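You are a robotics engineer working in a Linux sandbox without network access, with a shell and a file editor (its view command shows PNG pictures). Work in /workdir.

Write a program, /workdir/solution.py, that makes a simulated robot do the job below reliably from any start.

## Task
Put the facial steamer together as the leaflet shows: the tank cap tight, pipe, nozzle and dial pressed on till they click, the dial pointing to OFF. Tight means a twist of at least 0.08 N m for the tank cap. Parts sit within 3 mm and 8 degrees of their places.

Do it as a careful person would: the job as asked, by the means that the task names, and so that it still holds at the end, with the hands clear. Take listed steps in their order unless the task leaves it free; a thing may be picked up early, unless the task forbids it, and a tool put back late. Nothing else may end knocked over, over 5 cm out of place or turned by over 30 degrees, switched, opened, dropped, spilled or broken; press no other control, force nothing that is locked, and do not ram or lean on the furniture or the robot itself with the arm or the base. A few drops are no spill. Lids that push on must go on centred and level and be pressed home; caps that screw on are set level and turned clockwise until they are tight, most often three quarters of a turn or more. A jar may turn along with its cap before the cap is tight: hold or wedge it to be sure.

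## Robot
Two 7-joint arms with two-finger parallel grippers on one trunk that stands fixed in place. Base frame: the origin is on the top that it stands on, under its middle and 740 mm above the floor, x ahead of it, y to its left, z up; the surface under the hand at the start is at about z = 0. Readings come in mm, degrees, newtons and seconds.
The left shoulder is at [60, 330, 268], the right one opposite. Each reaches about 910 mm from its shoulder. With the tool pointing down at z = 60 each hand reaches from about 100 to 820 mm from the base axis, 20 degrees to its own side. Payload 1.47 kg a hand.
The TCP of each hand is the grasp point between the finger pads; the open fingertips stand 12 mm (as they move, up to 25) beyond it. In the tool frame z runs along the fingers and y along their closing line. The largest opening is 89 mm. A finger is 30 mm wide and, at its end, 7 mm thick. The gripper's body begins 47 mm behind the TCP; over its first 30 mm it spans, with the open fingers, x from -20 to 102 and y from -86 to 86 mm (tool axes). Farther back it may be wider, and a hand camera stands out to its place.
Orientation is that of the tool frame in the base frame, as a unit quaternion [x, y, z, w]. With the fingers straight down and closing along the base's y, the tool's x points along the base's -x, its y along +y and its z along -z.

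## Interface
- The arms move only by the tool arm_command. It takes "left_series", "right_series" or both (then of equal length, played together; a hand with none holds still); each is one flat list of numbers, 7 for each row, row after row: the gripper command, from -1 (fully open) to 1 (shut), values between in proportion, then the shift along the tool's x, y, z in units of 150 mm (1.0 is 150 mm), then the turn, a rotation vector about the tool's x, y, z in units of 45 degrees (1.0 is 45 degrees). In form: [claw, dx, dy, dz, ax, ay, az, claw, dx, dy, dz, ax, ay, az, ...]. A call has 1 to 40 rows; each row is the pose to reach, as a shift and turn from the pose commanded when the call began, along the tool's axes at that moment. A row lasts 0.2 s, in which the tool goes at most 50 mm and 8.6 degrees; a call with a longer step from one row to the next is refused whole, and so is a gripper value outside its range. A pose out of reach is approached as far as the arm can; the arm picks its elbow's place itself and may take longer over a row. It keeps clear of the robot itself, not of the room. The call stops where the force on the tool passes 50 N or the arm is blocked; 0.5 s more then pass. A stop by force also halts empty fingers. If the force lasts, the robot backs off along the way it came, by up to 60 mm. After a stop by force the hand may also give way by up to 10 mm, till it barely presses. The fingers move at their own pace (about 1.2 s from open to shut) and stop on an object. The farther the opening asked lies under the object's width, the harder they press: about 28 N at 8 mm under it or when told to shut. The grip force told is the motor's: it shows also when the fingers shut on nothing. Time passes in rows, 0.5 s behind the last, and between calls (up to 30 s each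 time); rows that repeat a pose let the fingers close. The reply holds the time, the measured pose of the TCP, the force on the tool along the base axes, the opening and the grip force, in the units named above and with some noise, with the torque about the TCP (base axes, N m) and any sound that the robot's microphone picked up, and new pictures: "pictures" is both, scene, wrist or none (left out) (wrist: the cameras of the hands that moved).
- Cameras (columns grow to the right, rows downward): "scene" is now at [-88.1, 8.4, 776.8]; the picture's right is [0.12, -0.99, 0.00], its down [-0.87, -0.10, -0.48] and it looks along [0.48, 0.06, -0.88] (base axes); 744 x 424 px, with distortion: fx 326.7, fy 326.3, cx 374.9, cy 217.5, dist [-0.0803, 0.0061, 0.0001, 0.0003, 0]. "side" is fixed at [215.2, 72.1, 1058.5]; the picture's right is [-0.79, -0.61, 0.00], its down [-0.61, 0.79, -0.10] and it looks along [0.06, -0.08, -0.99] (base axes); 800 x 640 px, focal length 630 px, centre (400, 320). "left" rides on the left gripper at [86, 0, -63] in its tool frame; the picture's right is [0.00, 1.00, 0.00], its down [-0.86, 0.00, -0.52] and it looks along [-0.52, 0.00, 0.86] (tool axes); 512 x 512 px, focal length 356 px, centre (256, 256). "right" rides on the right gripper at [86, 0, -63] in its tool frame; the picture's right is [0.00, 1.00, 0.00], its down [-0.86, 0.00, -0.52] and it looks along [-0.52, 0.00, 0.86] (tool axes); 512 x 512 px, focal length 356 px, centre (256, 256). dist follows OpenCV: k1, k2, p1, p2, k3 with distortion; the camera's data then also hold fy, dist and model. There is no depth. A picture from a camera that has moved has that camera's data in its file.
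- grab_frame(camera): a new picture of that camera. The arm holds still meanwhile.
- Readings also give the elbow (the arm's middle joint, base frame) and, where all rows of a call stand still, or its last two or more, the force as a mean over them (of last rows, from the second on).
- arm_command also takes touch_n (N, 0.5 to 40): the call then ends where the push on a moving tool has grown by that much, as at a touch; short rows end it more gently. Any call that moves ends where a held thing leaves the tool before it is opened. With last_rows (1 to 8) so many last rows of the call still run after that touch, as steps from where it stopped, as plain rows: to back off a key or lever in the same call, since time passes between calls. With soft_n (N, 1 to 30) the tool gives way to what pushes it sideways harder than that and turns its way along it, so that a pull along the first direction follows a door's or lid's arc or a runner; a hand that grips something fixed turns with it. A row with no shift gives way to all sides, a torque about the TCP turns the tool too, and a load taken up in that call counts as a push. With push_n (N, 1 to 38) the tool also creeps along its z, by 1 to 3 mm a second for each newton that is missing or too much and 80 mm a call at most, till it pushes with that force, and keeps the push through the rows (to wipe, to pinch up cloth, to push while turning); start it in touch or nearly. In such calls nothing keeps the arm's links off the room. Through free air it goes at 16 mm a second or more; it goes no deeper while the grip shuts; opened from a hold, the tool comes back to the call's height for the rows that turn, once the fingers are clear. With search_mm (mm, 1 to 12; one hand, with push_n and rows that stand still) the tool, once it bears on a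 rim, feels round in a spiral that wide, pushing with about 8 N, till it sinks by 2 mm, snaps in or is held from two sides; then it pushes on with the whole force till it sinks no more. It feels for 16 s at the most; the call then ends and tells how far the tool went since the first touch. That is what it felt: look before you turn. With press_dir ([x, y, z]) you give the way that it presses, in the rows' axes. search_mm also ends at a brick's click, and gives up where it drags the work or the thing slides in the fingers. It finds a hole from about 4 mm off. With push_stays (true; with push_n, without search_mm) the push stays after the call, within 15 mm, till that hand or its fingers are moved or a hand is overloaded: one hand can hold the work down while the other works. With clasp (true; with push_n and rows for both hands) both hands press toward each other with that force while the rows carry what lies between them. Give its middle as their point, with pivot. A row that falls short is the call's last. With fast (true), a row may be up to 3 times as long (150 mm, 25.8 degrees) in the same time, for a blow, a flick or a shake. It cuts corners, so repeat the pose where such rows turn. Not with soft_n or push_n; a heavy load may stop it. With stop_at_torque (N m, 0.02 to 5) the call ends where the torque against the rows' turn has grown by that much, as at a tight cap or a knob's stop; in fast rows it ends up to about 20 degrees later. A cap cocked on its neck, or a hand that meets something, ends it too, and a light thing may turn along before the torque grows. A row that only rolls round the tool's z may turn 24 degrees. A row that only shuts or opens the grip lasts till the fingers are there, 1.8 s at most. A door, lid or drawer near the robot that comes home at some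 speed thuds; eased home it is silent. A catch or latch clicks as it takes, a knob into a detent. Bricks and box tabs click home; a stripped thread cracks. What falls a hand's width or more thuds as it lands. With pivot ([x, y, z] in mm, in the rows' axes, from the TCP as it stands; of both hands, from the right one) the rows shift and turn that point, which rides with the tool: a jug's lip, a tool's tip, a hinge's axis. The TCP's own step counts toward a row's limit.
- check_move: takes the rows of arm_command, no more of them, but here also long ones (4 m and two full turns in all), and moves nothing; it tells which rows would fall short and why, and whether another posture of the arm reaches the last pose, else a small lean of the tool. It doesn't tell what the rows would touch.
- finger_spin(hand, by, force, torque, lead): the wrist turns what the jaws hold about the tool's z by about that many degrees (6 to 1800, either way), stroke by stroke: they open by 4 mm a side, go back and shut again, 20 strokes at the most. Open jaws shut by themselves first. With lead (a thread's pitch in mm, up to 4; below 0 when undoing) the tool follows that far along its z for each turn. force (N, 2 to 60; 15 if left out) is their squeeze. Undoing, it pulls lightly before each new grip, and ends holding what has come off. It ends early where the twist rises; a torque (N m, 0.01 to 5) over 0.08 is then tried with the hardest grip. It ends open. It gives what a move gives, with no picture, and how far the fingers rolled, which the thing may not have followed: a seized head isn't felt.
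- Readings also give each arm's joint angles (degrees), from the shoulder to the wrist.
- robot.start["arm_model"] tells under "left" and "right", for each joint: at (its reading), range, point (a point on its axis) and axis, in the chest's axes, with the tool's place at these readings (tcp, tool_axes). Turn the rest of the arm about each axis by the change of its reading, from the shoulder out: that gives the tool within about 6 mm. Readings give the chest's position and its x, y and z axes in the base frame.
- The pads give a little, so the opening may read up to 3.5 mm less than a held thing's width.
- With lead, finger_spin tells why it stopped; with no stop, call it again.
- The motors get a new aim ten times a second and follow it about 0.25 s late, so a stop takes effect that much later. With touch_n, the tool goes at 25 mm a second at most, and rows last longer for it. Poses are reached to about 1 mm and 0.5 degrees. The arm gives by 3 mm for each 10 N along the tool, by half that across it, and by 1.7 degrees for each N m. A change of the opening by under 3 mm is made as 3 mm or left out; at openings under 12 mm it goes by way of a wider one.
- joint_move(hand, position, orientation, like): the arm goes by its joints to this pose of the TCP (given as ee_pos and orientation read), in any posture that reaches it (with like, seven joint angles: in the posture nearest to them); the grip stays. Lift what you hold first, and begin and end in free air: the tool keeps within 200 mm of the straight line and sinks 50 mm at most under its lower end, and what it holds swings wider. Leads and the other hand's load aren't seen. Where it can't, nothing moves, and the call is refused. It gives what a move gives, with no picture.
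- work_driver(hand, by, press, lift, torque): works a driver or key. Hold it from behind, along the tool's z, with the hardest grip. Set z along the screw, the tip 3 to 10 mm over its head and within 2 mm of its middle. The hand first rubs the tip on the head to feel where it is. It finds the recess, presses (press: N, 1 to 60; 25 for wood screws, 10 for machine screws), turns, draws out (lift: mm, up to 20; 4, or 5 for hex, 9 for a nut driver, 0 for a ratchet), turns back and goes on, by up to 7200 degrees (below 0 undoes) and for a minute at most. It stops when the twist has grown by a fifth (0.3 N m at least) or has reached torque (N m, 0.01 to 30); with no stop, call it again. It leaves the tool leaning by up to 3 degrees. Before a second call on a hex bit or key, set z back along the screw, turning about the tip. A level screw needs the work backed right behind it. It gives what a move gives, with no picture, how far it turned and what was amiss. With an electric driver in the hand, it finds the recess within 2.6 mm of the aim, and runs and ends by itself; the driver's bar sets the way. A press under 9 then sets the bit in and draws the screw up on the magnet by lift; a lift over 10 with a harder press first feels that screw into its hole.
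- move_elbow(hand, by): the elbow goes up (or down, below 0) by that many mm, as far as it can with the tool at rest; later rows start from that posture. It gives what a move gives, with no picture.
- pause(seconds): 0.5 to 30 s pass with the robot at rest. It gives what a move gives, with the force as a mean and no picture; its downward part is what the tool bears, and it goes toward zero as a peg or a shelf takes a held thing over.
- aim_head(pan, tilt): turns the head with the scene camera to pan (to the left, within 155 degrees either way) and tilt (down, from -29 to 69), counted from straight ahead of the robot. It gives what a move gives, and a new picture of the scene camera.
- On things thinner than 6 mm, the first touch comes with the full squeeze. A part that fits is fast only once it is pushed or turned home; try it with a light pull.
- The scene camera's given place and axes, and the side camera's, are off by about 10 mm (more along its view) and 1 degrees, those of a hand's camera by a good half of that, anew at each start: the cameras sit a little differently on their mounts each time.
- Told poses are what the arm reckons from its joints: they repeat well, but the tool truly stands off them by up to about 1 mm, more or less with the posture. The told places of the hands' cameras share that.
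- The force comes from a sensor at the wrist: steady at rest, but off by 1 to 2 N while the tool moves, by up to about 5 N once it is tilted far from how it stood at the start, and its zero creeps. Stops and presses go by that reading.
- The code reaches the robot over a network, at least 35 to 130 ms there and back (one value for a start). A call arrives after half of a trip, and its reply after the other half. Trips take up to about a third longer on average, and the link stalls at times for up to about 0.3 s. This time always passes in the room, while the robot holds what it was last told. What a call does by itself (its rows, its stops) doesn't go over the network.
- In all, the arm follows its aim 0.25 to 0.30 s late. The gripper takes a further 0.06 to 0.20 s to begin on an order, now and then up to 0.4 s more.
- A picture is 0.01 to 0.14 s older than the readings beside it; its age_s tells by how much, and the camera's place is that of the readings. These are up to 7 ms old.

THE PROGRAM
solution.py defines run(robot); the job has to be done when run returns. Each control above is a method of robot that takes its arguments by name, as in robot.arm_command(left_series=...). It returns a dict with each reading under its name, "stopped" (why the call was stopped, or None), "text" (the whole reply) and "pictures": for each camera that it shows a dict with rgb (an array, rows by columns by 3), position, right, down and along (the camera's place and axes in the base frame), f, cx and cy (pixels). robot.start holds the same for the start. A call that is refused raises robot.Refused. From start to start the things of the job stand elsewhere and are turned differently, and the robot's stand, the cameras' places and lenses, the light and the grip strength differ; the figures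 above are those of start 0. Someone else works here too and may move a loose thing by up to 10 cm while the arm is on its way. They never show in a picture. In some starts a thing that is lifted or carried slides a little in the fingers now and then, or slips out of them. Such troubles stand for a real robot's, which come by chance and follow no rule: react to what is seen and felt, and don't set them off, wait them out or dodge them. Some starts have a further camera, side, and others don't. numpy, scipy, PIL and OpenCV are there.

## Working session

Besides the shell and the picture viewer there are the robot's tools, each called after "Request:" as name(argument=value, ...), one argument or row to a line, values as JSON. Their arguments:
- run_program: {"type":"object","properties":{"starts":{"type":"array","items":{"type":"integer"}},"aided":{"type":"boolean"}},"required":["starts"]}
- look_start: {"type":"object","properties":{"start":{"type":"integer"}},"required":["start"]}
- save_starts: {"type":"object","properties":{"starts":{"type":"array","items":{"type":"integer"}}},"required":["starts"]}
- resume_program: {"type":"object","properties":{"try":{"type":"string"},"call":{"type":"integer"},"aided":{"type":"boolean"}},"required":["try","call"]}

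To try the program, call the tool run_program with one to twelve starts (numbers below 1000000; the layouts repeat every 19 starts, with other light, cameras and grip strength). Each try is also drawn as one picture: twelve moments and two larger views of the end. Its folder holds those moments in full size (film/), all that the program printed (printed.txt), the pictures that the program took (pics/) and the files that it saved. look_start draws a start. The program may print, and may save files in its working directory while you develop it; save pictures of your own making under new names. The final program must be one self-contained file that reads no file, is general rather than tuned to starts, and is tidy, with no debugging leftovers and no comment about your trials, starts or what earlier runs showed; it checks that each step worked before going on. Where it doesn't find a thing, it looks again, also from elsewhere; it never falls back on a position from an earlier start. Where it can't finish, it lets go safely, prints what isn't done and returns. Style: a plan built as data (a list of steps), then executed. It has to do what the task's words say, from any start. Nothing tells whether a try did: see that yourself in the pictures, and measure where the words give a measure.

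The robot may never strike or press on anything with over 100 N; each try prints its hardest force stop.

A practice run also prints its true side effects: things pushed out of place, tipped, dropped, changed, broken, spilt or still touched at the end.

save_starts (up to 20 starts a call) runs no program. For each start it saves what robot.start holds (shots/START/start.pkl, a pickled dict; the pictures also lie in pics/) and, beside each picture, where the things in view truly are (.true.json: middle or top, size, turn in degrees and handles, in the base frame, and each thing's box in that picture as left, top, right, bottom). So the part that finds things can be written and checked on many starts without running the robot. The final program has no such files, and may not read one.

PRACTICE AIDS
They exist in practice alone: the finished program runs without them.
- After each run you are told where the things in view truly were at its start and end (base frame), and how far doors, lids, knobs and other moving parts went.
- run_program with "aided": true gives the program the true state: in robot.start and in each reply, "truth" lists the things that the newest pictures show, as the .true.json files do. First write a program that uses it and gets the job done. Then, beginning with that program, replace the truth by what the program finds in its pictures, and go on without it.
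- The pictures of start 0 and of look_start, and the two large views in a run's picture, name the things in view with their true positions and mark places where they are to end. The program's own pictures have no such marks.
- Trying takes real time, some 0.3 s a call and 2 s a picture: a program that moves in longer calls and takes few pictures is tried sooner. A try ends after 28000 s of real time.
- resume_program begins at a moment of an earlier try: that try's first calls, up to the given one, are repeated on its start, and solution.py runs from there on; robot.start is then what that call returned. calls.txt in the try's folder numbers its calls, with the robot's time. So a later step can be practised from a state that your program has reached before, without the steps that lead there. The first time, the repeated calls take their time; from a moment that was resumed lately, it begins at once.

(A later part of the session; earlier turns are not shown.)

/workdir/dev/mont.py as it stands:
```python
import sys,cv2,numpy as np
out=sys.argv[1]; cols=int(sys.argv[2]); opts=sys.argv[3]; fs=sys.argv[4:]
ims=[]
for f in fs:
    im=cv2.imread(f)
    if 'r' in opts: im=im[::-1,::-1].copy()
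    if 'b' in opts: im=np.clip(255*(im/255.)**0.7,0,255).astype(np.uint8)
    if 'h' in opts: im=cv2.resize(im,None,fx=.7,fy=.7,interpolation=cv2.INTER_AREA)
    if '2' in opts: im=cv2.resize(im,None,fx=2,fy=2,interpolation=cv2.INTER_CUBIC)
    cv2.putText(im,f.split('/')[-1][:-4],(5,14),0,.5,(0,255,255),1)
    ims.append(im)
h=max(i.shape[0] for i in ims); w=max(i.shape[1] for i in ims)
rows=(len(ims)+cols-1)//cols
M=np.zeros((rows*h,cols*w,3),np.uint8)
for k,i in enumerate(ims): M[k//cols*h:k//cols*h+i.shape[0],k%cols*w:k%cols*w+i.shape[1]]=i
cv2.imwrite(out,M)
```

```bash
cd /workdir; python3 - <<'E'
import pickle,numpy as np
from scipy.spatial.transform import Rotation as Rot
np.set_printoptions(precision=1,suppress=True,linewidth=200)
for s in range(0,19):
    d=pickle.load(open(f'shots/{s}/start.pkl','rb'))
    o=[]
    for h in('left','right'):
        R=Rot.from_quat(d[h+'_orientation'])*Rot.from_quat([0,1,0,0]).inv()
        o+=[R.as_euler('zyx',degrees=True)[0].round(),np.array(d[h+'_joint angles']).round()]
    print(s,*o)
E
```

```text
0 -0.0 [  40.  -12.  -13.  120.   -3.   72. -152.] -0.0 [  80.  -35.  -48.  126.  -25.   80. -138.]
1 0.0 [  44.    4.    5.  103.   -0.   73. -131.] -0.0 [-87. -15.  -2. 111.  -0.  84.  92.]
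2 0.0 [  40.  -11.  -13.  118.   -3.   72. -152.] 0.0 [  61.  -33.  -24.  127.  -13.   84. -138.]
3 -0.0 [  82.  -28.  -51.  126.  -22.   74. -139.] 0.0 [  48.  -16.  -10.  123.   -3.   72. -141.]
4 0.0 [  69.  -37.  -29.  126.  -17.   88. -134.] -0.0 [  28.   -1.    4.  113.    0.   68. -147.]
5 0.0 [  38.  -21.  -16.  128.   -6.   72. -155.] -0.0 [  47.   -8.  -18.  119.   -3.   68. -150.]
6 0.0 [  61.  -25.  -23.  119.   -9.   84. -139.] 0.0 [  61.  -22.  -22.  119.   -8.   82. -138.]
7 0.0 [  84.  -37.  -48.  121.  -27.   86. -136.] 0.0 [  48.  -16.  -10.  114.   -3.   82. -141.]
8 0.0 [  63.  -35.  -25.  125.  -14.   88. -138.] 0.0 [  58.  -10.  -28.  117.   -5.   72. -148.]
9 0.0 [  39.   18.    8.   93.   -2.   70. -133.] 0.0 [-88. -15.  -1. 110.  -0.  85.  91.]
10 -0.0 [  35.  -10.   16.  106.    3.   83. -130.] 0.0 [-79. -15.  -8. 110.  -2.  85.  93.]
11 0.0 [  36.   -6.   18.  100.    2.   85. -127.] 0.0 [-89. -15.  -0. 124.  -0.  71.  91.]
12 0.0 [  19.   20.   22.   87.   -8.   74. -138.] -0.0 [-88. -15.  -1. 125.  -0.  69.  91.]
13 0.0 [  45.   -9.    7.  105.    1.   84. -128.] -0.0 [  62.  -56.  -33.  128.  -28.  101. -144.]
14 0.0 [  73.  -33.  -44.  128.  -23.   78. -141.] 0.0 [  78.  -36.  -48.  130.  -27.   77. -138.]
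15 0.0 [  38.  -22.  -16.  126.   -6.   76. -156.] -0.0 [  48.  -21.  -12.  123.   -5.   78. -142.]
16 0.0 [  63.  -37.  -25.  126.  -15.   88. -137.] -0.0 [  48.  -16.  -10.  114.   -3.   82. -141.]
17 0.0 [  69.  -38.  -29.  124.  -17.   90. -135.] 0.0 [  28.   -2.    4.  114.    0.   68. -148.]
18 0.0 [  19.   22.   21.   82.   -8.   78. -139.] 0.0 [-88. -15.  -1. 125.  -0.  70.  91.]
```

```bash
cd /workdir; cat > dev/vz.py <<'E'
import json, numpy as np, cv2
from scipy.spatial.transform import Rotation as Rot
from scipy.optimize import least_squares
from scipy.ndimage import map_coordinates
np.set_printoptions(precision=2, suppress=True, linewidth=200)
class V:
    def __init__(s, f):
        j = json.load(open(f[:-4] + '.json')); s.name = f
        s.rgb = cv2.imread(f)[:, :, ::-1].astype(np.float32)
        s.p0 = np.array(j['position']); s.R0 = Rot.from_matrix(np.array([j['right'], j['down'], j['along']]).T).as_matrix()
        s.f = j['f']; s.c = np.array([j['cx'], j['cy']]) - 0.5
        s.set(np.zeros(6))
    def set(s, k):
        s.p = s.p0 + s.R0 @ k[:3]; s.R = s.R0 @ Rot.from_rotvec(k[3:6], degrees=True).as_matrix()
    def proj(s, P):
        q = (P - s.p) @ s.R
        return q[..., :2] / q[..., 2:] * s.f + s.c
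    def back(s, uv, z):
        d = s.R @ np.r_[(np.array(uv) - s.c) / s.f, 1]
        return s.p + d * (z - s.p[2]) / d[2]
def draw(v, pts, out=None, S=3, box=None):
    uv = v.proj(pts)
    im = cv2.resize(np.clip(255 * (v.rgb[:, :, ::-1] / 255) ** .7, 0, 255).astype(np.uint8), None, fx=S, fy=S, interpolation=cv2.INTER_CUBIC)
    for u in uv: cv2.circle(im, tuple(np.round((u + .5) * S - .5).astype(int)), 1, (0, 255, 0), -1)
    return im
def circ(x, y, z, r, n=72):
    a = np.arange(n) * 2 * np.pi / n
    return np.c_[x + r * np.cos(a), y + r * np.sin(a), np.full(n, z)]
E
python3 - <<'E'
import sys; sys.path.insert(0,'/workdir/dev')
from vz import *
import glob
P='/workdir/runs/003_start0/pics/'
def b(f,u,v,z): return V(P+f).back([511-u,511-v],z)
w=b('005_left.png',238,264,63); s=b('006_left.png',248,258,63); d=b('007_left.png',247.3,250,56)
print(w,s,d,np.linalg.norm(w-s))
R=Rot.from_euler('z',78,degrees=True)
for q in (w,s,d): print(R.apply(q-[299,13,0]))
print(np.linalg.norm(b('005_left.png',162,264,63)-b('005_left.png',314,264,63)),np.linalg.norm(b('006_left.png',197,258,63)-b('006_left.png',298,258,63)))
E
```

```text
[310.12  61.25  63.  ] [327.98 -22.64  63.  ] [260.3    7.71  56.  ] 85.76747984351961
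[-44.89  20.9   63.  ]
[40.88 20.93 63.  ]
[ -2.87 -38.95  56.  ]
58.47469825641823 39.01105083232492
```

```bash
cd /workdir; cat > dev/lib.py <<'E'
import math, time, pickle
import numpy as np
import cv2
from scipy.spatial.transform import Rotation as Rot
np.set_printoptions(precision=1, suppress=True, linewidth=200)

def down(yaw=0.0):
    return Rot.from_euler('z', yaw, degrees=True) * Rot.from_quat([0, 1, 0, 0])
def claw_for(width):
    return float(np.clip(1 - 2 * width / 88.8, -1, 1))
def wrap(a): return (a + 180) % 360 - 180
def yaw_of(R):
    y = R.apply([0, 1, 0]); return math.degrees(math.atan2(-y[0], y[1]))
LOG = []
class Arm:
    def __init__(s, robot, side):
        s.r, s.side = robot, side
        s.base = np.array([60, 330 if side == 'left' else -330, 0.])
        s.take(robot.start)
        s.claw = claw_for(s.w)
        s.p, s.R = s.mp.copy(), s.mR
    def take(s, rep):
        s.rep = rep
        s.mp = np.array(rep[s.side + '_ee_pos'], float)
        s.mR = Rot.from_quat(rep[s.side + '_orientation'])
        s.F = np.array(rep.get(s.side + '_mean force', rep[s.side + '_force']), float)
        s.T = np.array(rep[s.side + '_ft_torque'], float)
        s.w = rep[s.side + '_width']
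        s.q = np.array(rep[s.side + '_joint angles'])
    def radial(s, p): return math.degrees(math.atan2(p[1] - s.base[1], p[0] - s.base[0]))
    def rel(s, p, R): return wrap(yaw_of(R) - s.radial(p) - 180)
    def facing(s, p, rel): return down(rel + 180 + s.radial(p))
    def rows(s, poses):
        out = []
        for c, p, R in poses:
            out += [c, *(s.R.inv().apply(np.asarray(p) - s.p) / 150), *((s.R.inv() * R).as_rotvec(degrees=True) / 45)]
        return [float(x) for x in out]
    def send(s, poses, **kw):
        rep = s.r.arm_command(**{s.side + '_series': s.rows(poses)}, **kw)
        s.take(rep)
        s.claw = poses[-1][0]
        s.p, s.R = np.array(poses[-1][1], float), poses[-1][2]
        s.err = s.mp - s.p
        if rep['stopped'] or kw.get('push_n') or kw.get('soft_n') or np.linalg.norm(s.err) > 2 or (s.mR * s.R.inv()).magnitude() > .03:
            s.p, s.R = s.mp.copy(), s.mR
        return rep
    def path(s, p, R, step=40, turn=8):
        a0, a1 = s.radial(s.p), s.radial(p)
        r0, r1 = np.hypot(*(s.p - s.base)[:2]), np.hypot(*(p - s.base)[:2])
        e0, e1 = s.rel(s.p, s.R), s.rel(p, R)
        l0, l1 = [(down(yaw_of(Q)).inv() * Q).as_rotvec(degrees=True) for Q in (s.R, R)]
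        n = max(1, math.ceil(math.hypot(np.linalg.norm([r1 - r0, p[2] - s.p[2]]), math.radians(a1 - a0) * max(r0, r1)) / step),
                math.ceil((abs(e1 + a1 - e0 - a0) + np.linalg.norm(l1 - l0)) / turn))
        out = []
        for t in np.arange(1, n + 1) / n:
            a, r = a0 + t * (a1 - a0), r0 + t * (r1 - r0)
            q = s.base + [r * math.cos(math.radians(a)), r * math.sin(math.radians(a)), s.p[2] + t * (p[2] - s.p[2])]
            out.append((q, down(a + 180 + e0 + t * (e1 - e0)) * Rot.from_rotvec(l0 + t * (l1 - l0), degrees=True)))
        return out
    def move(s, p=None, R=None, claw=None, step=40, turn=8, hold=0, **kw):
        p = s.p if p is None else np.array(p, float)
        R = s.R if R is None else R
        claw = s.claw if claw is None else claw
        poses = [(claw, q, Q) for q, Q in s.path(p, R, step, turn)]
        poses += [poses[-1]] * hold
        while poses:
            rep = s.send(poses[:20], **(kw if len(poses) <= 20 else {k: v for k, v in kw.items() if k != 'pictures'}))
            poses = poses[20:]
            if rep['stopped']: break
        return rep
    def shot(s, tag, p=None, R=None, claw=None, hold=1):
        rep = s.move(p, R, claw, hold=hold, pictures='wrist')
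        LOG.append((tag, s.side, rep))
        return rep
    def cam_pose(s, target, dist, yaw, pitch):
        along = np.array([math.cos(math.radians(pitch)) * math.cos(math.radians(yaw)), math.cos(math.radians(pitch)) * math.sin(math.radians(yaw)), -math.sin(math.radians(pitch))])
        R = down(yaw) * Rot.from_euler('y', -(58.9 - pitch), degrees=True)
        cam = np.array(target) - along * dist
        return cam - R.apply([86, 0, -63]), R
def save():
    pickle.dump(LOG, open('log.pkl', 'wb'))
E
cat > dev/e4.py <<'E'
def run(robot):
    L, R = Arm(robot, 'left'), Arm(robot, 'right')
    L.move([300, 280, 330], down(0)); R.move([300, -330, 330], down(-90))
    c = np.array([300, -200, 230.])
    R.move(c, down(-90))
    p, Q = L.cam_pose(c + [0, 0, 40], 330, -90, 15)
    L.move([p[0], p[1], p[2] + 40], down(-60)); L.move(p, Q)
    print(p, L.mp, L.q, L.err)
    for yaw in (-90, -180, -270):
        for w in (89, 52, 25, 0):
            R.move(c, down(yaw), claw_for(w), hold=6)
            rep = L.shot('grip')
            print(yaw, R.w, R.mp, R.err, L.err, R.q)
    L.move([300, 280, 330], down(90))
    p = np.array([190, -130, 60.])
    R.move([190, -130, 230], down(-180))
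    for w in (89, 70, 52, 36, 24, 12, 0):
        R.move(p, down(-180), claw_for(w), hold=6)
        R.move(p - [0, 0, 30]); f0 = R.F.copy()
        rep = R.move(p - [0, 0, 52], step=2, touch_n=3)
        print(w, R.w, R.mp, R.F - f0, rep['stopped'])
    print(rep['text'])
    R.move(p)
    save()
E
cat dev/lib.py dev/e4.py > solution.py
```

```text
(no output)
```

Request:
run_program(
  starts=[14],
  aided=true,
)

```text
start 14: the program ran to its end; ended at 105 s after 55 calls; force stops 0; side effects: none; picture: runs/005_start14/film.png
truly, at the start (base frame, mm): steamer body middle [308.0, 23.0, 32.0], turned -78.0 degrees; charcoal filter middle [345.0, 257.0, 19.0], turned -90.0 degrees; water tank middle [335.0, 322.0, 53.0], turned -90.0 degrees; aroma basket middle [273.0, -208.0, 18.0], turned -80.0 degrees; aroma wick middle [343.0, -200.0, 23.0], turned -80.0 degrees; tank cap middle [275.0, 192.0, 13.0], turned -90.0 degrees; steam pipe middle [366.0, -354.0, 54.0], turned -80.0 degrees; swivel nozzle middle [343.0, -274.0, 41.0], turned -60.0 degrees; dial knob middle [345.0, 197.0, 13.0], turned -150.0 degrees; steamer leaflet middle [564.0, -81.0, 133.0], turned -91.0 degrees; right steamer tray middle [318.0, -286.0, 7.0], turned -80.0 degrees; left steamer tray middle [305.0, 277.0, 7.0], turned -90.0 degrees; honey stock carton middle [690.0, 375.0, 55.0], turned -91.0 degrees; olive stock carton middle [690.0, -430.0, 55.0], turned -92.0 degrees
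truly, at the end (base frame, mm): steamer body middle [308.0, 23.0, 32.0], turned -78.0 degrees; charcoal filter middle [345.0, 257.0, 19.0], turned -90.0 degrees; water tank middle [335.0, 322.0, 53.0], turned -90.0 degrees; aroma basket middle [273.0, -208.0, 18.0], turned -80.0 degrees; aroma wick middle [343.0, -200.0, 23.0], turned -80.0 degrees; tank cap middle [275.0, 192.0, 13.0], turned -90.0 degrees; steam pipe middle [366.0, -354.0, 54.0], turned -80.0 degrees; swivel nozzle middle [343.0, -274.0, 41.0], turned -60.0 degrees; dial knob middle [345.0, 197.0, 13.0], turned -150.0 degrees; right steamer tray middle [318.0, -286.0, 7.0], turned -80.0 degrees; left steamer tray middle [305.0, 277.0, 7.0], turned -90.0 degrees; steamer leaflet middle [564.0, -81.0, 133.0], turned -91.0 degrees
300.3 -199.8  229.7] [ 0.3  0.2 -0.3] [-0.3  0.8  0.2] [  3.3 -43.4  20.8 150.6  14.9  71.6 103.8]
89 88.8 [ 190.3 -129.1   12.3] [0.3 0.2 0.5] stopped in row 11 (right hand): the force on the tool changed by as much as was asked; the commanded pose now lies on the row's line, as far along as the tool got
70 69.9 [ 190.2 -129.9   18.5] [0.6 0.2 0.3] stopped in row 8 (right hand): the force on the tool changed by as much as was asked; the commanded pose now lies on the row's line, as far along as the tool got
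52 52.0 [ 190.  -130.3   22.7] [ 0.3 -0.2  0.8] stopped in row 6 (right hand): the force on the tool changed by as much as was asked; the commanded pose now lies on the row's line, as far along as the tool got
36 36.1 [ 190.  -130.    24.6] [ 0.4 -0.2  0.1] stopped in row 5 (right hand): the force on the tool changed by as much as was asked; the commanded pose now lies on the row's line, as far along as the tool got
24 23.9 [ 189.6 -130.    25.2] [-0.5  0.   0.8] stopped in row 4 (right hand): the force on the tool changed by as much as was asked; the commanded pose now lies on the row's line, as far along as the tool got
12 12.0 [ 189.6 -130.2   25.3] [ 0.  -0.2  0.8] stopped in row 4 (right hand): the force on the tool changed by as much as was asked; the commanded pose now lies on the row's line, as far along as the tool got
0 0.0 [ 190.1 -130.5   24.4] [-0.1  0.4  0. ] stopped in row 5 (right hand): the force on the tool changed by as much as was asked; the commanded pose now lies on the row's line, as far along as the tool got
t: 103.7
left_ee_pos: [299.8, 280.0, 329.8]
left_orientation: [-0.707, 0.707, 0.0, 0.0]
left_force: [0.0, 0.0, -0.2]
left_ft_torque: [-0.02, -0.01, -0.01]
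left_width: 88.8
left_finger_force: 0.0
left_joint angles: [43.8, -50.4, -19.2, 137.2, -14.8, 91.5, -59.1]
left_elbow: [-67.9, 477.0, 493.0]
right_ee_pos: [190.1, -130.5, 24.4]
right_orientation: [1.0, -0.002, -0.003, 0.0]
right_force: [0.4, 0.3, 0.0]
right_ft_torque: [-0.05, 0.05, 0.0]
right_width: 0.0
right_finger_force: 23.1
right_joint angles: [35.7, -17.4, 28.5, 174.7, 22.6, 22.5, 42.3]
right_elbow: [9.9, -335.0, 561.0]
right joints allow a turn about the tool's z of: [70.0, -280.0]
chest position: [-0.0, -0.1, 267.9]
chest axes: [[1.0, 0.0, 0.0], [0.0, 1.0, 0.0], [0.0, 0.0, 1.0]]
head pan, tilt: [1.0, 61.2]
stopped in row 5 (right hand): the force on the tool changed by as much as was asked; the commanded pose now lies on the row's line, as far along as the tool got
```

```bash
cd /workdir; head -14 runs/005_start14/printed.txt; ls -la runs/005_start14 | head; python3 dev/mont.py dev/a.png 3 rb $(ls runs/005_start14/pics/*left.png | tail -12 | sed -n '1p;2p;3p;5p;7p;9p')
```

```text
[300.   13.1 369.6] [299.8  14.  369.6] [ 20.9 -39.2  11.4 140.1  50.7  62.1 102.9] [-0.2  0.9 -0. ]
-90 88.8 [ 300.4 -200.7  229.9] [ 0.4 -0.7 -0.1] [-0.2  0.8  0.3] [ 46.3 -42.1 -15.1 150.9 -10.5  70.5 -51.6]
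-90 52.0 [ 300.4 -200.8  229.9] [ 0.4 -0.8 -0.1] [-0.3  0.8  0.3] [ 46.3 -42.1 -15.1 150.9 -10.5  70.5 -51.6]
-90 24.8 [ 300.3 -199.5  229.8] [ 0.3  0.5 -0.2] [-0.3  0.8  0.3] [ 46.4 -42.  -15.  150.9 -10.4  70.4 -51.5]
-90 0.0 [ 300.3 -199.5  229.8] [ 0.3  0.5 -0.2] [-0.3  0.8  0.3] [ 46.4 -42.  -15.  150.9 -10.4  70.4 -51.5]
-180 88.8 [ 299.9 -199.7  229.7] [-0.1  0.3 -0.3] [-0.3  0.8  0.3] [ 24.7 -40.6   3.2 151.2   2.3  69.4  26.3]
-180 52.0 [ 299.9 -199.7  229.7] [-0.1  0.3 -0.3] [-0.3  0.8  0.3] [ 24.7 -40.6   3.2 151.2   2.3  69.4  26.3]
-180 24.8 [ 299.9 -199.7  229.7] [-0.1  0.3 -0.3] [-0.3  0.8  0.3] [ 24.7 -40.6   3.2 151.2   2.3  69.4  26.3]
-180 0.0 [ 299.9 -199.7  229.6] [-0.1  0.3 -0.4] [-0.3  0.8  0.3] [ 24.7 -40.6   3.2 151.2   2.3  69.4  26.3]
-270 88.8 [ 300.3 -199.8  229.8] [ 0.3  0.2 -0.2] [-0.3  0.8  0.3] [  3.3 -43.4  20.8 150.6  14.9  71.6 103.8]
-270 52.0 [ 300.3 -199.8  229.8] [ 0.3  0.2 -0.2] [-0.3  0.8  0.2] [  3.3 -43.4  20.8 150.6  14.9  71.6 103.8]
-270 24.8 [ 300.3 -199.8  229.7] [ 0.3  0.2 -0.3] [-0.3  0.8  0.3] [  3.3 -43.4  20.8 150.6  14.9  71.6 103.8]
-270 0.0 [ 300.3 -199.8  229.7] [ 0.3  0.2 -0.3] [-0.3  0.8  0.2] [  3.3 -43.4  20.8 150.6  14.9  71.6 103.8]
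89 88.8 [ 190.3 -129.1   12.3] [0.3 0.2 0.5] stopped in row 11 (right hand): the force on the tool changed by as much as was asked; the commanded pose now lies on the row's line, as far along as the tool got
total 10492
drwxr-xr-x 4 agent agent    4096 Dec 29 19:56 .
drwxr-xr-x 8 agent agent    4096 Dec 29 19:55 ..
-rw-r--r-- 1 agent agent    1202 Jan  1  1970 calls.txt
drwxr-xr-x 2 agent agent    4096 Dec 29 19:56 film
-rw-r--r-- 1 agent agent 1222427 Jan  1  1970 film.png
-rw-r--r-- 1 agent agent 9485231 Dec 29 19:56 log.pkl
drwxr-xr-x 2 agent agent    4096 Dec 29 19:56 pics
-rw-r--r-- 1 agent agent    3827 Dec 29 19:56 printed.txt
-rw-r--r-- 1 agent agent    5029 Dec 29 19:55 solution.py
```

View /workdir/dev/a.png

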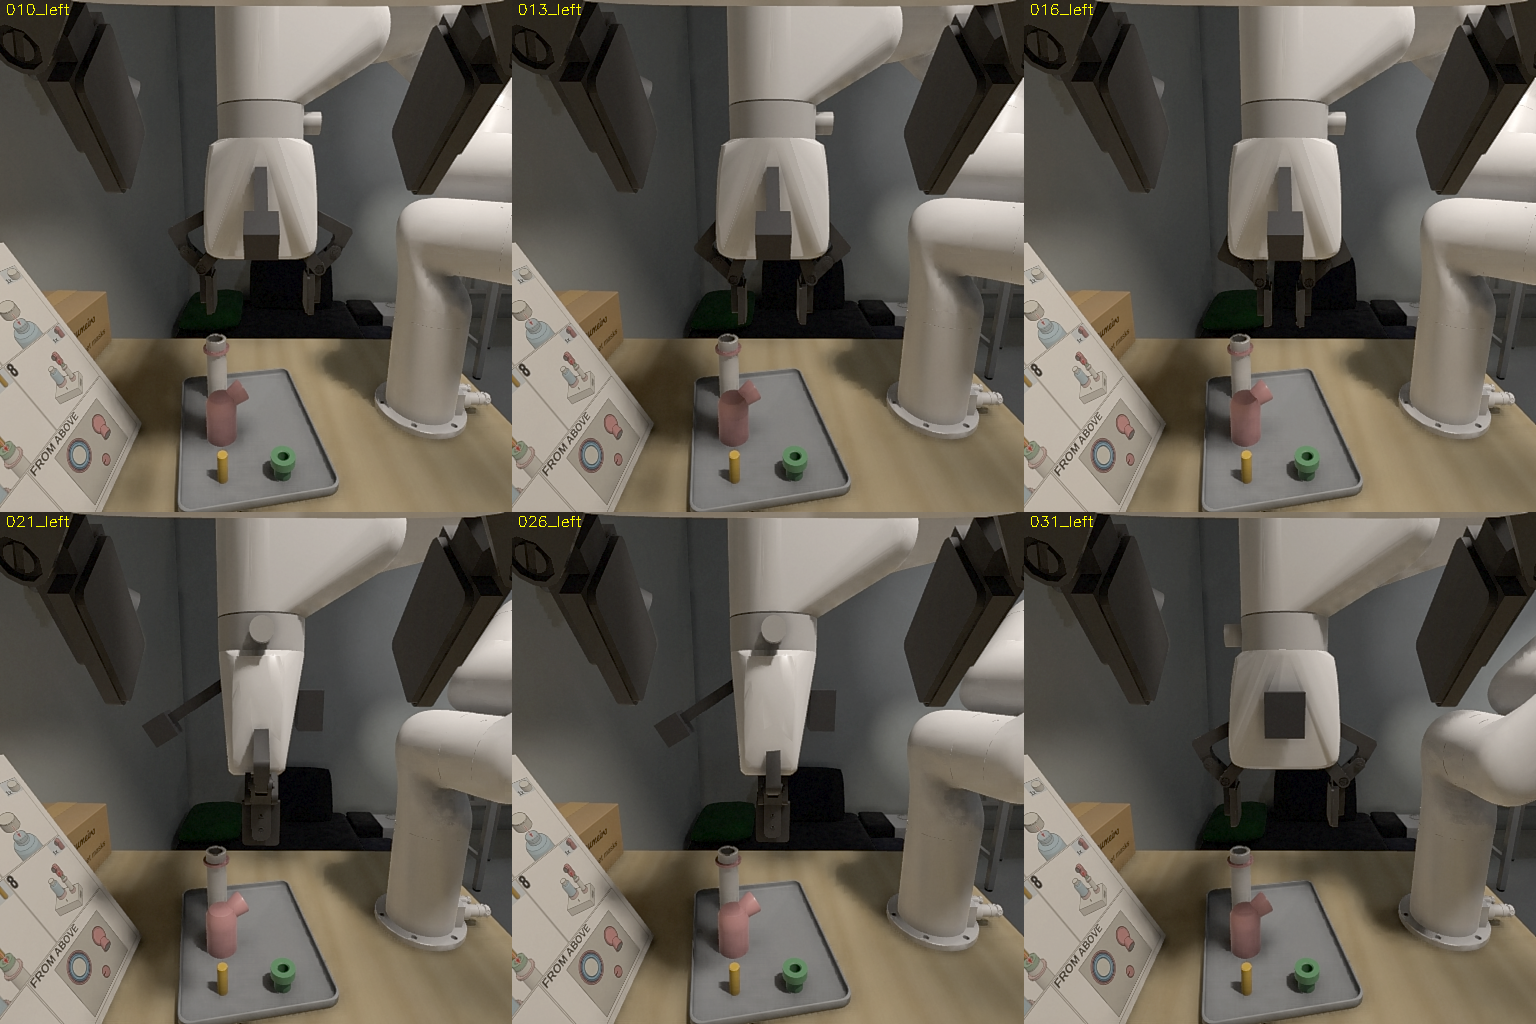

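```bash
cd /workdir; python3 - <<'E'
import sys; sys.path.insert(0,'/workdir/dev')
from vz import *
import pickle
log=pickle.load(open('runs/005_start14/log.pkl','rb'))
for t,h,r in log[:3]:
    p=r['pictures'][h]; R=Rot.from_quat(r[h+'_orientation'])
    print(R.inv().apply(p['position']-np.array(r[h+'_ee_pos'])), R.inv().apply(p['along']),p['age_s'])
ims=[]
for f in ('010','013','016','021'):
    v=V(f'runs/005_start14/pics/{f}_left.png')
    xs=np.arange(-110,110,.5); zs=np.arange(230,-40,-.5)
    X,Z=np.meshgrid(xs,zs)
    P=np.stack([300.3-X,np.full_like(X,-200),230+Z],-1)
    uv=v.proj(P).astype(np.float32)
    im=cv2.remap(v.rgb,uv[...,0],uv[...,1],cv2.INTER_CUBIC)
    im=np.clip(255*(np.clip(im,0,255)/255)**.5,0,255).astype(np.uint8)[:,:,::-1].copy()
    for x in range(-100,101,20):
        cv2.line(im,(int((x+110)*2),0),(int((x+110)*2),540),(0,255,0) if x else (0,0,255),1); cv2.putText(im,str(x),(int((x+110)*2),10),0,.35,(0,255,255))
    for z in range(-20,221,20):
        cv2.line(im,(0,int((230-z)*2)),(440,int((230-z)*2)),(0,255,0) if z else (0,0,255),1); cv2.putText(im,str(z),(0,int((230-z)*2)),0,.35,(0,255,255))
    ims.append(im)
cv2.imwrite('dev/a.png',np.vstack([np.hstack(ims[:2]),np.hstack(ims[2:])]))
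E
```

```text
[ 86.35  -1.7  -63.21] [-0.52  0.    0.86] 0.031
[ 86.35  -1.6  -63.21] [-0.52  0.    0.86] 0.035
[ 86.35  -1.6  -63.21] [-0.52  0.    0.86] 0.025
```

View /workdir/dev/a.png

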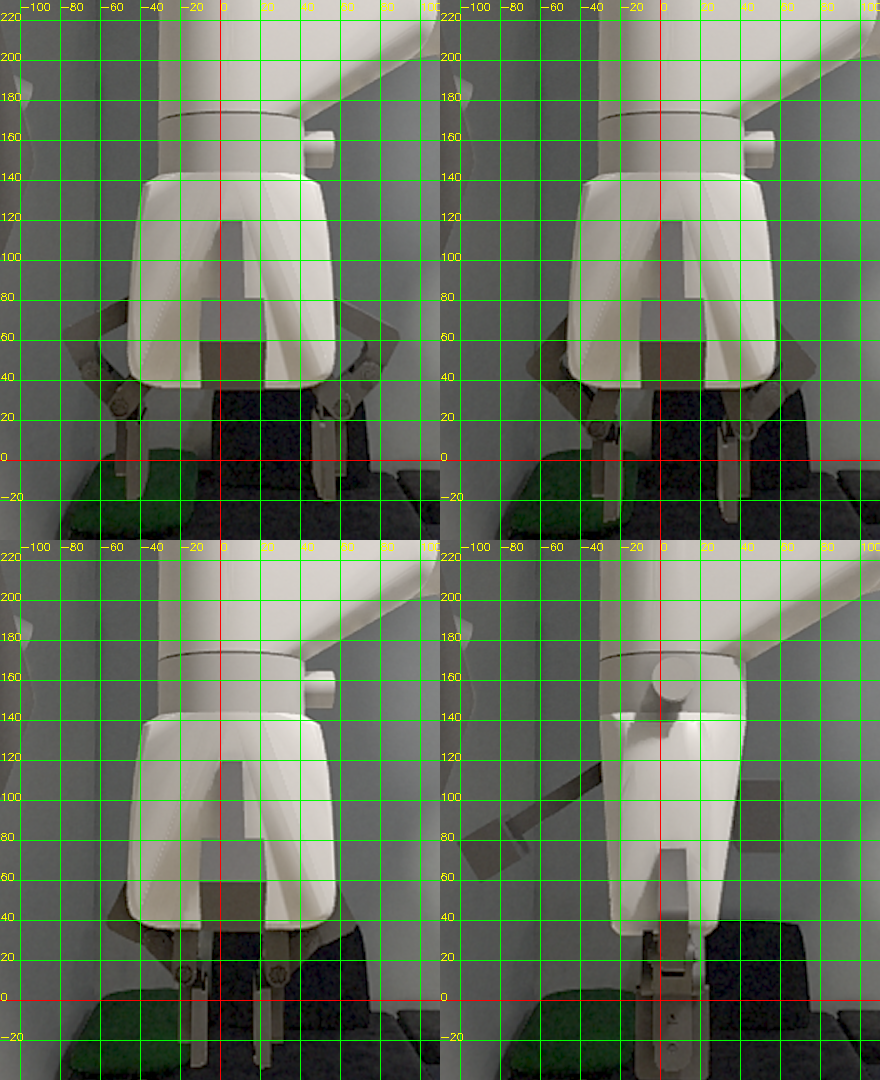

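```bash
cd /workdir
cat > dev/e5.py <<'E'
def run(robot):
    L, R = Arm(robot, 'left'), Arm(robot, 'right')
    T = {t['name']: t for t in robot.start['truth']}
    def upd(rep):
        for t in rep['truth']: T[t['name']] = t
    def pos(n): return np.array(T[n]['centre'])
    def shot(A, tag, p, rel):
        rep = A.shot(tag, np.array(p), A.facing(p, rel)); upd(rep)
        if np.linalg.norm(A.err) > 1.5 or rep['stopped']: print(tag, A.side, p, rel, A.err, A.q, rep['stopped'])
    for A in (L, R): A.move([A.p[0], A.p[1], 330])
    park = {L: np.array([290, 400, 330.]), R: np.array([250, -560, 330.])}
    for A in (L, R): A.move(park[A], A.facing(park[A], 0))
    for A, names in ((L, ['charcoal filter', 'water tank', 'tank cap', 'dial knob']), (R, ['steam pipe', 'swivel nozzle', 'aroma wick', 'aroma basket'])):
        c = pos('steamer body')
        A.move([c[0], c[1], 300], A.facing(c, 0))
        shot(A, 'body far', [c[0], c[1], 260], 0)
        shot(A, 'body near', [c[0], c[1], 110], 0)
        c = pos('steamer body')
        for rel in (-90, 0, 90): shot(A, 'body', [c[0], c[1], 165], rel)
        A.move([c[0], c[1], 260])
        c = pos(names[1])
        shot(A, 'tray', [c[0], c[1], 260], 0)
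        for n in names:
            c = pos(n); top = T[n]['foot_top_z'][1]
            rel = 0 if A is R else -70
            A.move([c[0], c[1], 170], A.facing(c, rel))
            shot(A, n, [c[0], c[1], top + 55], rel)
            A.move([c[0], c[1], 170])
        A.move([c[0], c[1], 260])
        A.move(park[A], A.facing(park[A], 0))
    save()
E
cat dev/lib.py dev/e5.py > solution.py
```

```text
(no output)
```

Request:
run_program(
  starts=[3,10,13,16],
  aided=true,
)

```text
start 3: the program ran to its end; ended at 98 s after 51 calls; force stops 0; side effects: none; picture: runs/006_start3/film.png
truly, at the start (base frame, mm): steamer body middle [246.0, 41.0, 32.0], turned -90.0 degrees; charcoal filter middle [295.0, 307.0, 19.0], turned -90.0 degrees; water tank middle [285.0, 372.0, 53.0], turned -90.0 degrees; aroma basket middle [216.0, -193.0, 18.0], turned -92.0 degrees; aroma wick middle [286.0, -201.0, 23.0], turned -92.0 degrees; tank cap middle [225.0, 242.0, 13.0], turned -90.0 degrees; steam pipe middle [275.0, -356.0, 54.0], turned -92.0 degrees; swivel nozzle middle [270.0, -273.0, 41.0], turned -72.0 degrees; dial knob middle [295.0, 247.0, 13.0], turned -150.0 degrees; steamer leaflet middle [540.0, -33.0, 133.0], turned -85.0 degrees; left steamer tray middle [255.0, 327.0, 7.0], turned -90.0 degrees; right steamer tray middle [243.0, -279.0, 7.0], turned -92.0 degrees; honey stock carton middle [640.0, 425.0, 55.0], turned -91.0 degrees
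truly, at the end (base frame, mm): steamer body middle [246.0, 41.0, 32.0], turned -90.0 degrees; charcoal filter middle [295.0, 307.0, 19.0], turned -90.0 degrees; water tank middle [285.0, 372.0, 53.0], turned -90.0 degrees; aroma basket middle [216.0, -193.0, 18.0], turned -92.0 degrees; aroma wick middle [286.0, -201.0, 23.0], turned -92.0 degrees; tank cap middle [225.0, 242.0, 13.0], turned -90.0 degrees; steam pipe middle [275.0, -356.0, 54.0], turned -92.0 degrees; swivel nozzle middle [270.0, -273.0, 41.0], turned -72.0 degrees; dial knob middle [295.0, 247.0, 13.0], turned -150.0 degrees; left steamer tray middle [255.0, 327.0, 7.0], turned -90.0 degrees; right steamer tray middle [243.0, -279.0, 7.0], turned -92.0 degrees; honey stock carton middle [640.0, 425.0, 55.0], turned -91.0 degrees

start 10: the program ran to its end; ended at 91 s after 51 calls; force stops 0; side effects: none; picture: runs/006_start10/film.png
truly, at the start (base frame, mm): steamer body middle [214.0, -241.0, 32.0], turned -90.0 degrees; charcoal filter middle [245.0, 7.0, 19.0], turned -90.0 degrees; water tank middle [235.0, 72.0, 53.0], turned -90.0 degrees; aroma basket middle [174.0, -459.0, 18.0], turned -85.0 degrees; aroma wick middle [244.0, -458.0, 23.0], turned -85.0 degrees; tank cap middle [175.0, -58.0, 13.0], turned -90.0 degrees; steam pipe middle [252.0, -613.0, 54.0], turned -85.0 degrees; swivel nozzle middle [237.0, -532.0, 41.0], turned -65.0 degrees; dial knob middle [245.0, -53.0, 13.0], turned -150.0 degrees; left steamer tray middle [205.0, 27.0, 7.0], turned -90.0 degrees; honey stock carton middle [590.0, 125.0, 55.0], turned -91.0 degrees; right steamer tray middle [211.0, -541.0, 7.0], turned -85.0 degrees; steamer leaflet middle [490.0, -324.0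, 133.0], turned -99.0 degrees
truly, at the end (base frame, mm): steamer body middle [214.0, -241.0, 32.0], turned -90.0 degrees; charcoal filter middle [245.0, 7.0, 19.0], turned -90.0 degrees; water tank middle [235.0, 72.0, 53.0], turned -90.0 degrees; aroma basket middle [174.0, -459.0, 18.0], turned -85.0 degrees; aroma wick middle [244.0, -458.0, 23.0], turned -85.0 degrees; tank cap middle [175.0, -58.0, 13.0], turned -90.0 degrees; steam pipe middle [252.0, -613.0, 54.0], turned -85.0 degrees; swivel nozzle middle [237.0, -532.0, 41.0], turned -65.0 degrees; dial knob middle [211.0, -29.0, 13.0], turned -153.0 degrees; right steamer tray middle [211.0, -541.0, 7.0], turned -85.0 degrees; aloe stock carton middle [590.0, 365.0, 55.0], turned -88.0 degrees; steamer leaflet middle [490.0, -324.0, 133.0], turned -99.0 degrees
body far left [np.float64(214.0), np.float64(-241.0), 260] 0 [ 7.7  5.9 40.2] [ 40.3  30.1  48.8  74.3 -22.2  85.3  13. ] None
body near left [np.float64(214.0), np.float64(-241.0), 110] 0 [  7.8   6.3 188.8] [ 40.2  30.1  48.8  74.5 -22.2  85.1  13. ] None
body left [np.float64(214.0), np.float64(-241.0), 165] -90 [  7.7   6.3 133.9] [ 40.2  30.   48.8  74.5 -22.2  85.1  13. ] None
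body left [np.float64(214.0), np.float64(-241.0), 165] 0 [  7.7   6.3 133.9] [ 40.2  30.   48.8  74.5 -22.2  85.1  13. ] None
body left [np.float64(214.0), np.float64(-241.0), 165] 90 [  7.7   6.3 133.9] [ 40.2  30.   48.8  74.5 -22.2  85.1  13. ] None
dial knob left [np.float64(245.0), np.float64(-53.0), 76.0] -70 [-1.7  0.  -0.2] [ 30.7   7.4  33.6 137.7  -7.1  36.1 -64.6] None

start 13: the program ran to its end; ended at 89 s after 52 calls; force stops 0; side effects: none; picture: runs/006_start13/film.png
truly, at the start (base frame, mm): steamer body middle [193.0, -203.0, 32.0], turned -88.0 degrees; charcoal filter middle [248.0, 57.0, 19.0], turned -91.0 degrees; water tank middle [238.0, 122.0, 53.0], turned -91.0 degrees; aroma wick middle [235.0, -435.0, 23.0], turned -81.0 degrees; tank cap middle [177.0, -7.0, 13.0], turned -91.0 degrees; steam pipe middle [254.0, -589.0, 54.0], turned -81.0 degrees; swivel nozzle middle [233.0, -510.0, 41.0], turned -61.0 degrees; dial knob middle [247.0, -3.0, 13.0], turned -151.0 degrees; steamer leaflet middle [508.0, -239.0, 133.0], turned -86.0 degrees; left steamer tray middle [208.0, 77.0, 7.0], turned -91.0 degrees; right steamer tray middle [208.0, -521.0, 7.0], turned -81.0 degrees; honey stock carton middle [590.0, 175.0, 55.0], turned -91.0 degrees
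truly, at the end (base frame, mm): steamer body middle [193.0, -203.0, 32.0], turned -88.0 degrees; charcoal filter middle [248.0, 57.0, 19.0], turned -91.0 degrees; water tank middle [238.0, 122.0, 53.0], turned -91.0 degrees; aroma basket middle [165.0, -441.0, 18.0], turned -81.0 degrees; aroma wick middle [235.0, -435.0, 23.0], turned -81.0 degrees; tank cap middle [177.0, -7.0, 13.0], turned -91.0 degrees; steam pipe middle [254.0, -589.0, 54.0], turned -81.0 degrees; swivel nozzle middle [233.0, -510.0, 41.0], turned -61.0 degrees; dial knob middle [247.0, -3.0, 13.0], turned -151.0 degrees; right steamer tray middle [208.0, -521.0, 7.0], turned -81.0 degrees; aloe stock carton middle [590.0, 415.0, 55.0], turned -88.0 degrees; olive stock carton middle [590.0, -630.0, 55.0], turned -92.0 degrees
body near left [np.float64(193.0), np.float64(-203.0), 110] 0 [ -0.6  -0.3 140.8] [ 39.3  18.9  43.3  94.7 -13.8  71.7   9.6] None
body left [np.float64(193.0), np.float64(-203.0), 165] -90 [-0.4 -0.2 85. ] [ 39.2  18.9  43.4  94.8 -13.8  71.6   9.2] None
body left [np.float64(193.0), np.float64(-203.0), 165] 0 [-0.4 -0.3 85.1] [ 39.2  18.9  43.4  94.8 -13.8  71.6   9.2] None
body left [np.float64(193.0), np.float64(-203.0), 165] 90 [-0.4 -0.3 85.1] [ 39.2  18.9  43.4  94.8 -13.8  71.6   9.2] None
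water tank left [np.float64(238.0), np.float64(122.0), 157.0] -70 [1.8 0.3 0.1] [ 38.5 -35.5  10.6 160.1   7.6  55.4 -77.2] None

start 16: the program ran to its end; ended at 96 s after 51 calls; force stops 0; side effects: none; picture: runs/006_start16/film.png
truly, at the start (base frame, mm): steamer body middle [265.0, 82.0, 32.0], turned -92.0 degrees; charcoal filter middle [295.0, 307.0, 19.0], turned -90.0 degrees; water tank middle [285.0, 372.0, 53.0], turned -90.0 degrees; aroma basket middle [222.0, -188.0, 18.0], turned -82.0 degrees; aroma wick middle [292.0, -183.0, 23.0], turned -82.0 degrees; tank cap middle [225.0, 242.0, 13.0], turned -90.0 degrees; steam pipe middle [308.0, -338.0, 54.0], turned -82.0 degrees; swivel nozzle middle [289.0, -257.0, 41.0], turned -62.0 degrees; dial knob middle [295.0, 247.0, 13.0], turned -150.0 degrees; steamer leaflet middle [531.0, -4.0, 133.0], turned -77.0 degrees; left steamer tray middle [255.0, 327.0, 7.0], turned -90.0 degrees; right steamer tray middle [263.0, -268.0, 7.0], turned -82.0 degrees
truly, at the end (base frame, mm): steamer body middle [265.0, 82.0, 32.0], turned -92.0 degrees; charcoal filter middle [295.0, 307.0, 19.0], turned -90.0 degrees; water tank middle [285.0, 372.0, 53.0], turned -90.0 degrees; aroma basket middle [222.0, -188.0, 18.0], turned -82.0 degrees; aroma wick middle [292.0, -183.0, 23.0], turned -82.0 degrees; tank cap middle [225.0, 242.0, 13.0], turned -90.0 degrees; steam pipe middle [308.0, -338.0, 54.0], turned -82.0 degrees; swivel nozzle middle [289.0, -257.0, 41.0], turned -62.0 degrees; dial knob middle [295.0, 247.0, 13.0], turned -150.0 degrees; left steamer tray middle [255.0, 327.0, 7.0], turned -90.0 degrees; right steamer tray middle [263.0, -268.0, 7.0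], turned -82.0 degrees; honey stock carton middle [640.0, 425.0, 55.0], turned -91.0 degrees
```

```bash
cd /workdir; cat > dev/e6.py <<'E'
def run(robot):
    L, R = Arm(robot, 'left'), Arm(robot, 'right')
    T = {t['name']: t for t in robot.start['truth']}
    for A in (L, R): A.move([A.p[0], A.p[1], 330])
    def chk(A, p, yaw):
        p = np.array(p, float)
        hi = np.array([p[0], p[1], 300.])
        poses = [(-1, q, Q) for q, Q in A.path(hi, down(yaw), 60, 20)] + [(-1, np.array([p[0], p[1], z]), down(yaw)) for z in np.linspace(300, p[2], 5)[1:]]
        r = robot.check_move(**{A.side + '_series': A.rows(poses)})
        t = r['text']
        return 'ok' if 'fall short' not in t or 'no row' in t else t[t.index('('):][:150]
    c = np.array(T['steamer body']['centre'])
    L.move([300, 50, 330], L.facing([300, 50], 0))
    for park in ([250, -560, 330], [60, -700, 330], [60, -800, 330], [-150, -650, 330]):
        R.move(park, R.facing(park, 0)); print('park', park, R.q, R.rep['right_elbow'], R.err)
        for yaw in (0, 45, 90, 135, 180, 225, 270):
            print(' ', yaw, chk(L, [c[0] + 20, c[1] + 43, 80], yaw), '|', chk(L, [c[0] - 40, c[1], 70], yaw))
    R.move([300, -500, 330], R.facing([300, -500], 0))
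    L.move([300, 330, 330], L.facing([300, 330], 0))
    for yaw in (0, -45, -90, -135, -180, -225, -270):
        print(' R', yaw, chk(R, [c[0] + 20, c[1] - 43, 140], yaw), '|', chk(R, [174, -459, 40], yaw))
E
cat dev/lib.py dev/e6.py > solution.py
```

```text
(no output)
```

Request:
run_program(
  starts=[10],
  aided=true,
)

```text
start 10: the program ran to its end; ended at 33 s after 79 calls; force stops 0; side effects: none; picture: runs/007_start10/film.png
truly, at the start (base frame, mm): steamer body middle [214.0, -241.0, 32.0], turned -90.0 degrees; charcoal filter middle [245.0, 7.0, 19.0], turned -90.0 degrees; water tank middle [235.0, 72.0, 53.0], turned -90.0 degrees; aroma basket middle [174.0, -459.0, 18.0], turned -85.0 degrees; aroma wick middle [244.0, -458.0, 23.0], turned -85.0 degrees; tank cap middle [175.0, -58.0, 13.0], turned -90.0 degrees; steam pipe middle [252.0, -613.0, 54.0], turned -85.0 degrees; swivel nozzle middle [237.0, -532.0, 41.0], turned -65.0 degrees; dial knob middle [245.0, -53.0, 13.0], turned -150.0 degrees; left steamer tray middle [205.0, 27.0, 7.0], turned -90.0 degrees; honey stock carton middle [590.0, 125.0, 55.0], turned -91.0 degrees; right steamer tray middle [211.0, -541.0, 7.0], turned -85.0 degrees; steamer leaflet middle [490.0, -324.0, 133.0], turned -99.0 degrees
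truly, at the end (base frame, mm): steamer body middle [214.0, -241.0, 32.0], turned -90.0 degrees; charcoal filter middle [245.0, 7.0, 19.0], turned -90.0 degrees; water tank middle [235.0, 72.0, 53.0], turned -90.0 degrees; aroma basket middle [174.0, -459.0, 18.0], turned -85.0 degrees; aroma wick middle [244.0, -458.0, 23.0], turned -85.0 degrees; tank cap middle [175.0, -58.0, 13.0], turned -90.0 degrees; steam pipe middle [252.0, -613.0, 54.0], turned -85.0 degrees; swivel nozzle middle [237.0, -532.0, 41.0], turned -65.0 degrees; dial knob middle [245.0, -53.0, 13.0], turned -150.0 degrees; right steamer tray middle [211.0, -541.0, 7.0], turned -85.0 degrees; steamer leaflet middle [490.0, -324.0, 133.0], turned -99.0 degrees; aloe stock carton middle [590.0, 365.0, 55.0], turned -88.0 degrees; olive stock carton middle [590.0, -680.0, 55.0], turned -92.0 degrees; honey stock carton middle [590.0, 125.0, 55.0], turned -91.0 degrees
sture reaches the last pose from here; it does with the tool tu
  225 ok | (row 7: the arm would meet the other arm; short by 40.0 mm and 11.0 degrees; no clear posture reaches the last pose from here; it does with the tool t
  270 ok | (row 7: the arm would meet the other arm; short by 34.0 mm and 14.0 degrees; no clear posture reaches the last pose from here; it does with the tool t
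park [-150, -650, 330] [-78.9 -24.6 -35.8 119.  -14.1  81.3  13.1] [14.1, -254.1, 552.0] [-0.3  0.8 -0.2]
  0 (row 7: the arm would meet the other arm; short by 10.0 mm and 5.0 degrees; another posture of the arm reaches the last pose) | (row 6: the arm would meet the other arm; short by 50.0 mm and 18.0 degrees; no clear posture reaches the last pose from here; it does with the tool t
  45 (row 5: the arm would meet the other arm; short by 24.0 mm and 7.0 degrees; another posture of the arm reaches the last pose) | (row 6: the arm would meet the other arm; short by 34.0 mm and 8.0 degrees; no clear posture reaches the last pose from here; it does with the tool tu
  90 ok | (row 6: the arm would meet the other arm; short by 17.0 mm and 2.0 degrees; no clear posture reaches the last pose from here; it does with the tool tu
  135 (row 5: the arm would meet the other arm; short by 8.0 mm and 0.0 degrees; another posture of the arm reaches the last pose) | (row 6: the arm would meet the other arm; short by 37.0 mm and 0.0 degrees; no clear posture reaches the last pose from here; it does with the tool tu
  180 ok | (row 7: the arm would meet the other arm; short by 47.0 mm and 7.0 degrees; no clear posture reaches the last pose from here; it does with the tool tu
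  225 ok | (row 7: the arm would meet the other arm; short by 50.0 mm and 13.0 degrees; no clear posture reaches the last pose from here; it does with the tool t
  270 ok | (row 7: the arm would meet the other arm; short by 42.0 mm and 16.0 degrees; no clear posture reaches the last pose from here; it does with the tool t
 R 0 (row 13: the arm would meet the robot's body; short by 9.0 mm and 0.0 degrees; another posture of the arm reaches the last pose) | (row 12: the arm would meet the robot's body; short by 10.0 mm and 0.0 degrees; another posture of the arm reaches the last pose)
 R -45 ok | (row 12: the arm would meet the robot's body; short by 49.0 mm and 0.0 degrees; no clear posture reaches the last pose from here; it does with the too
 R -90 ok | ok
 R -135 ok | ok
 R -180 ok | ok
 R -225 ok | ok
 R -270 ok | ok
```

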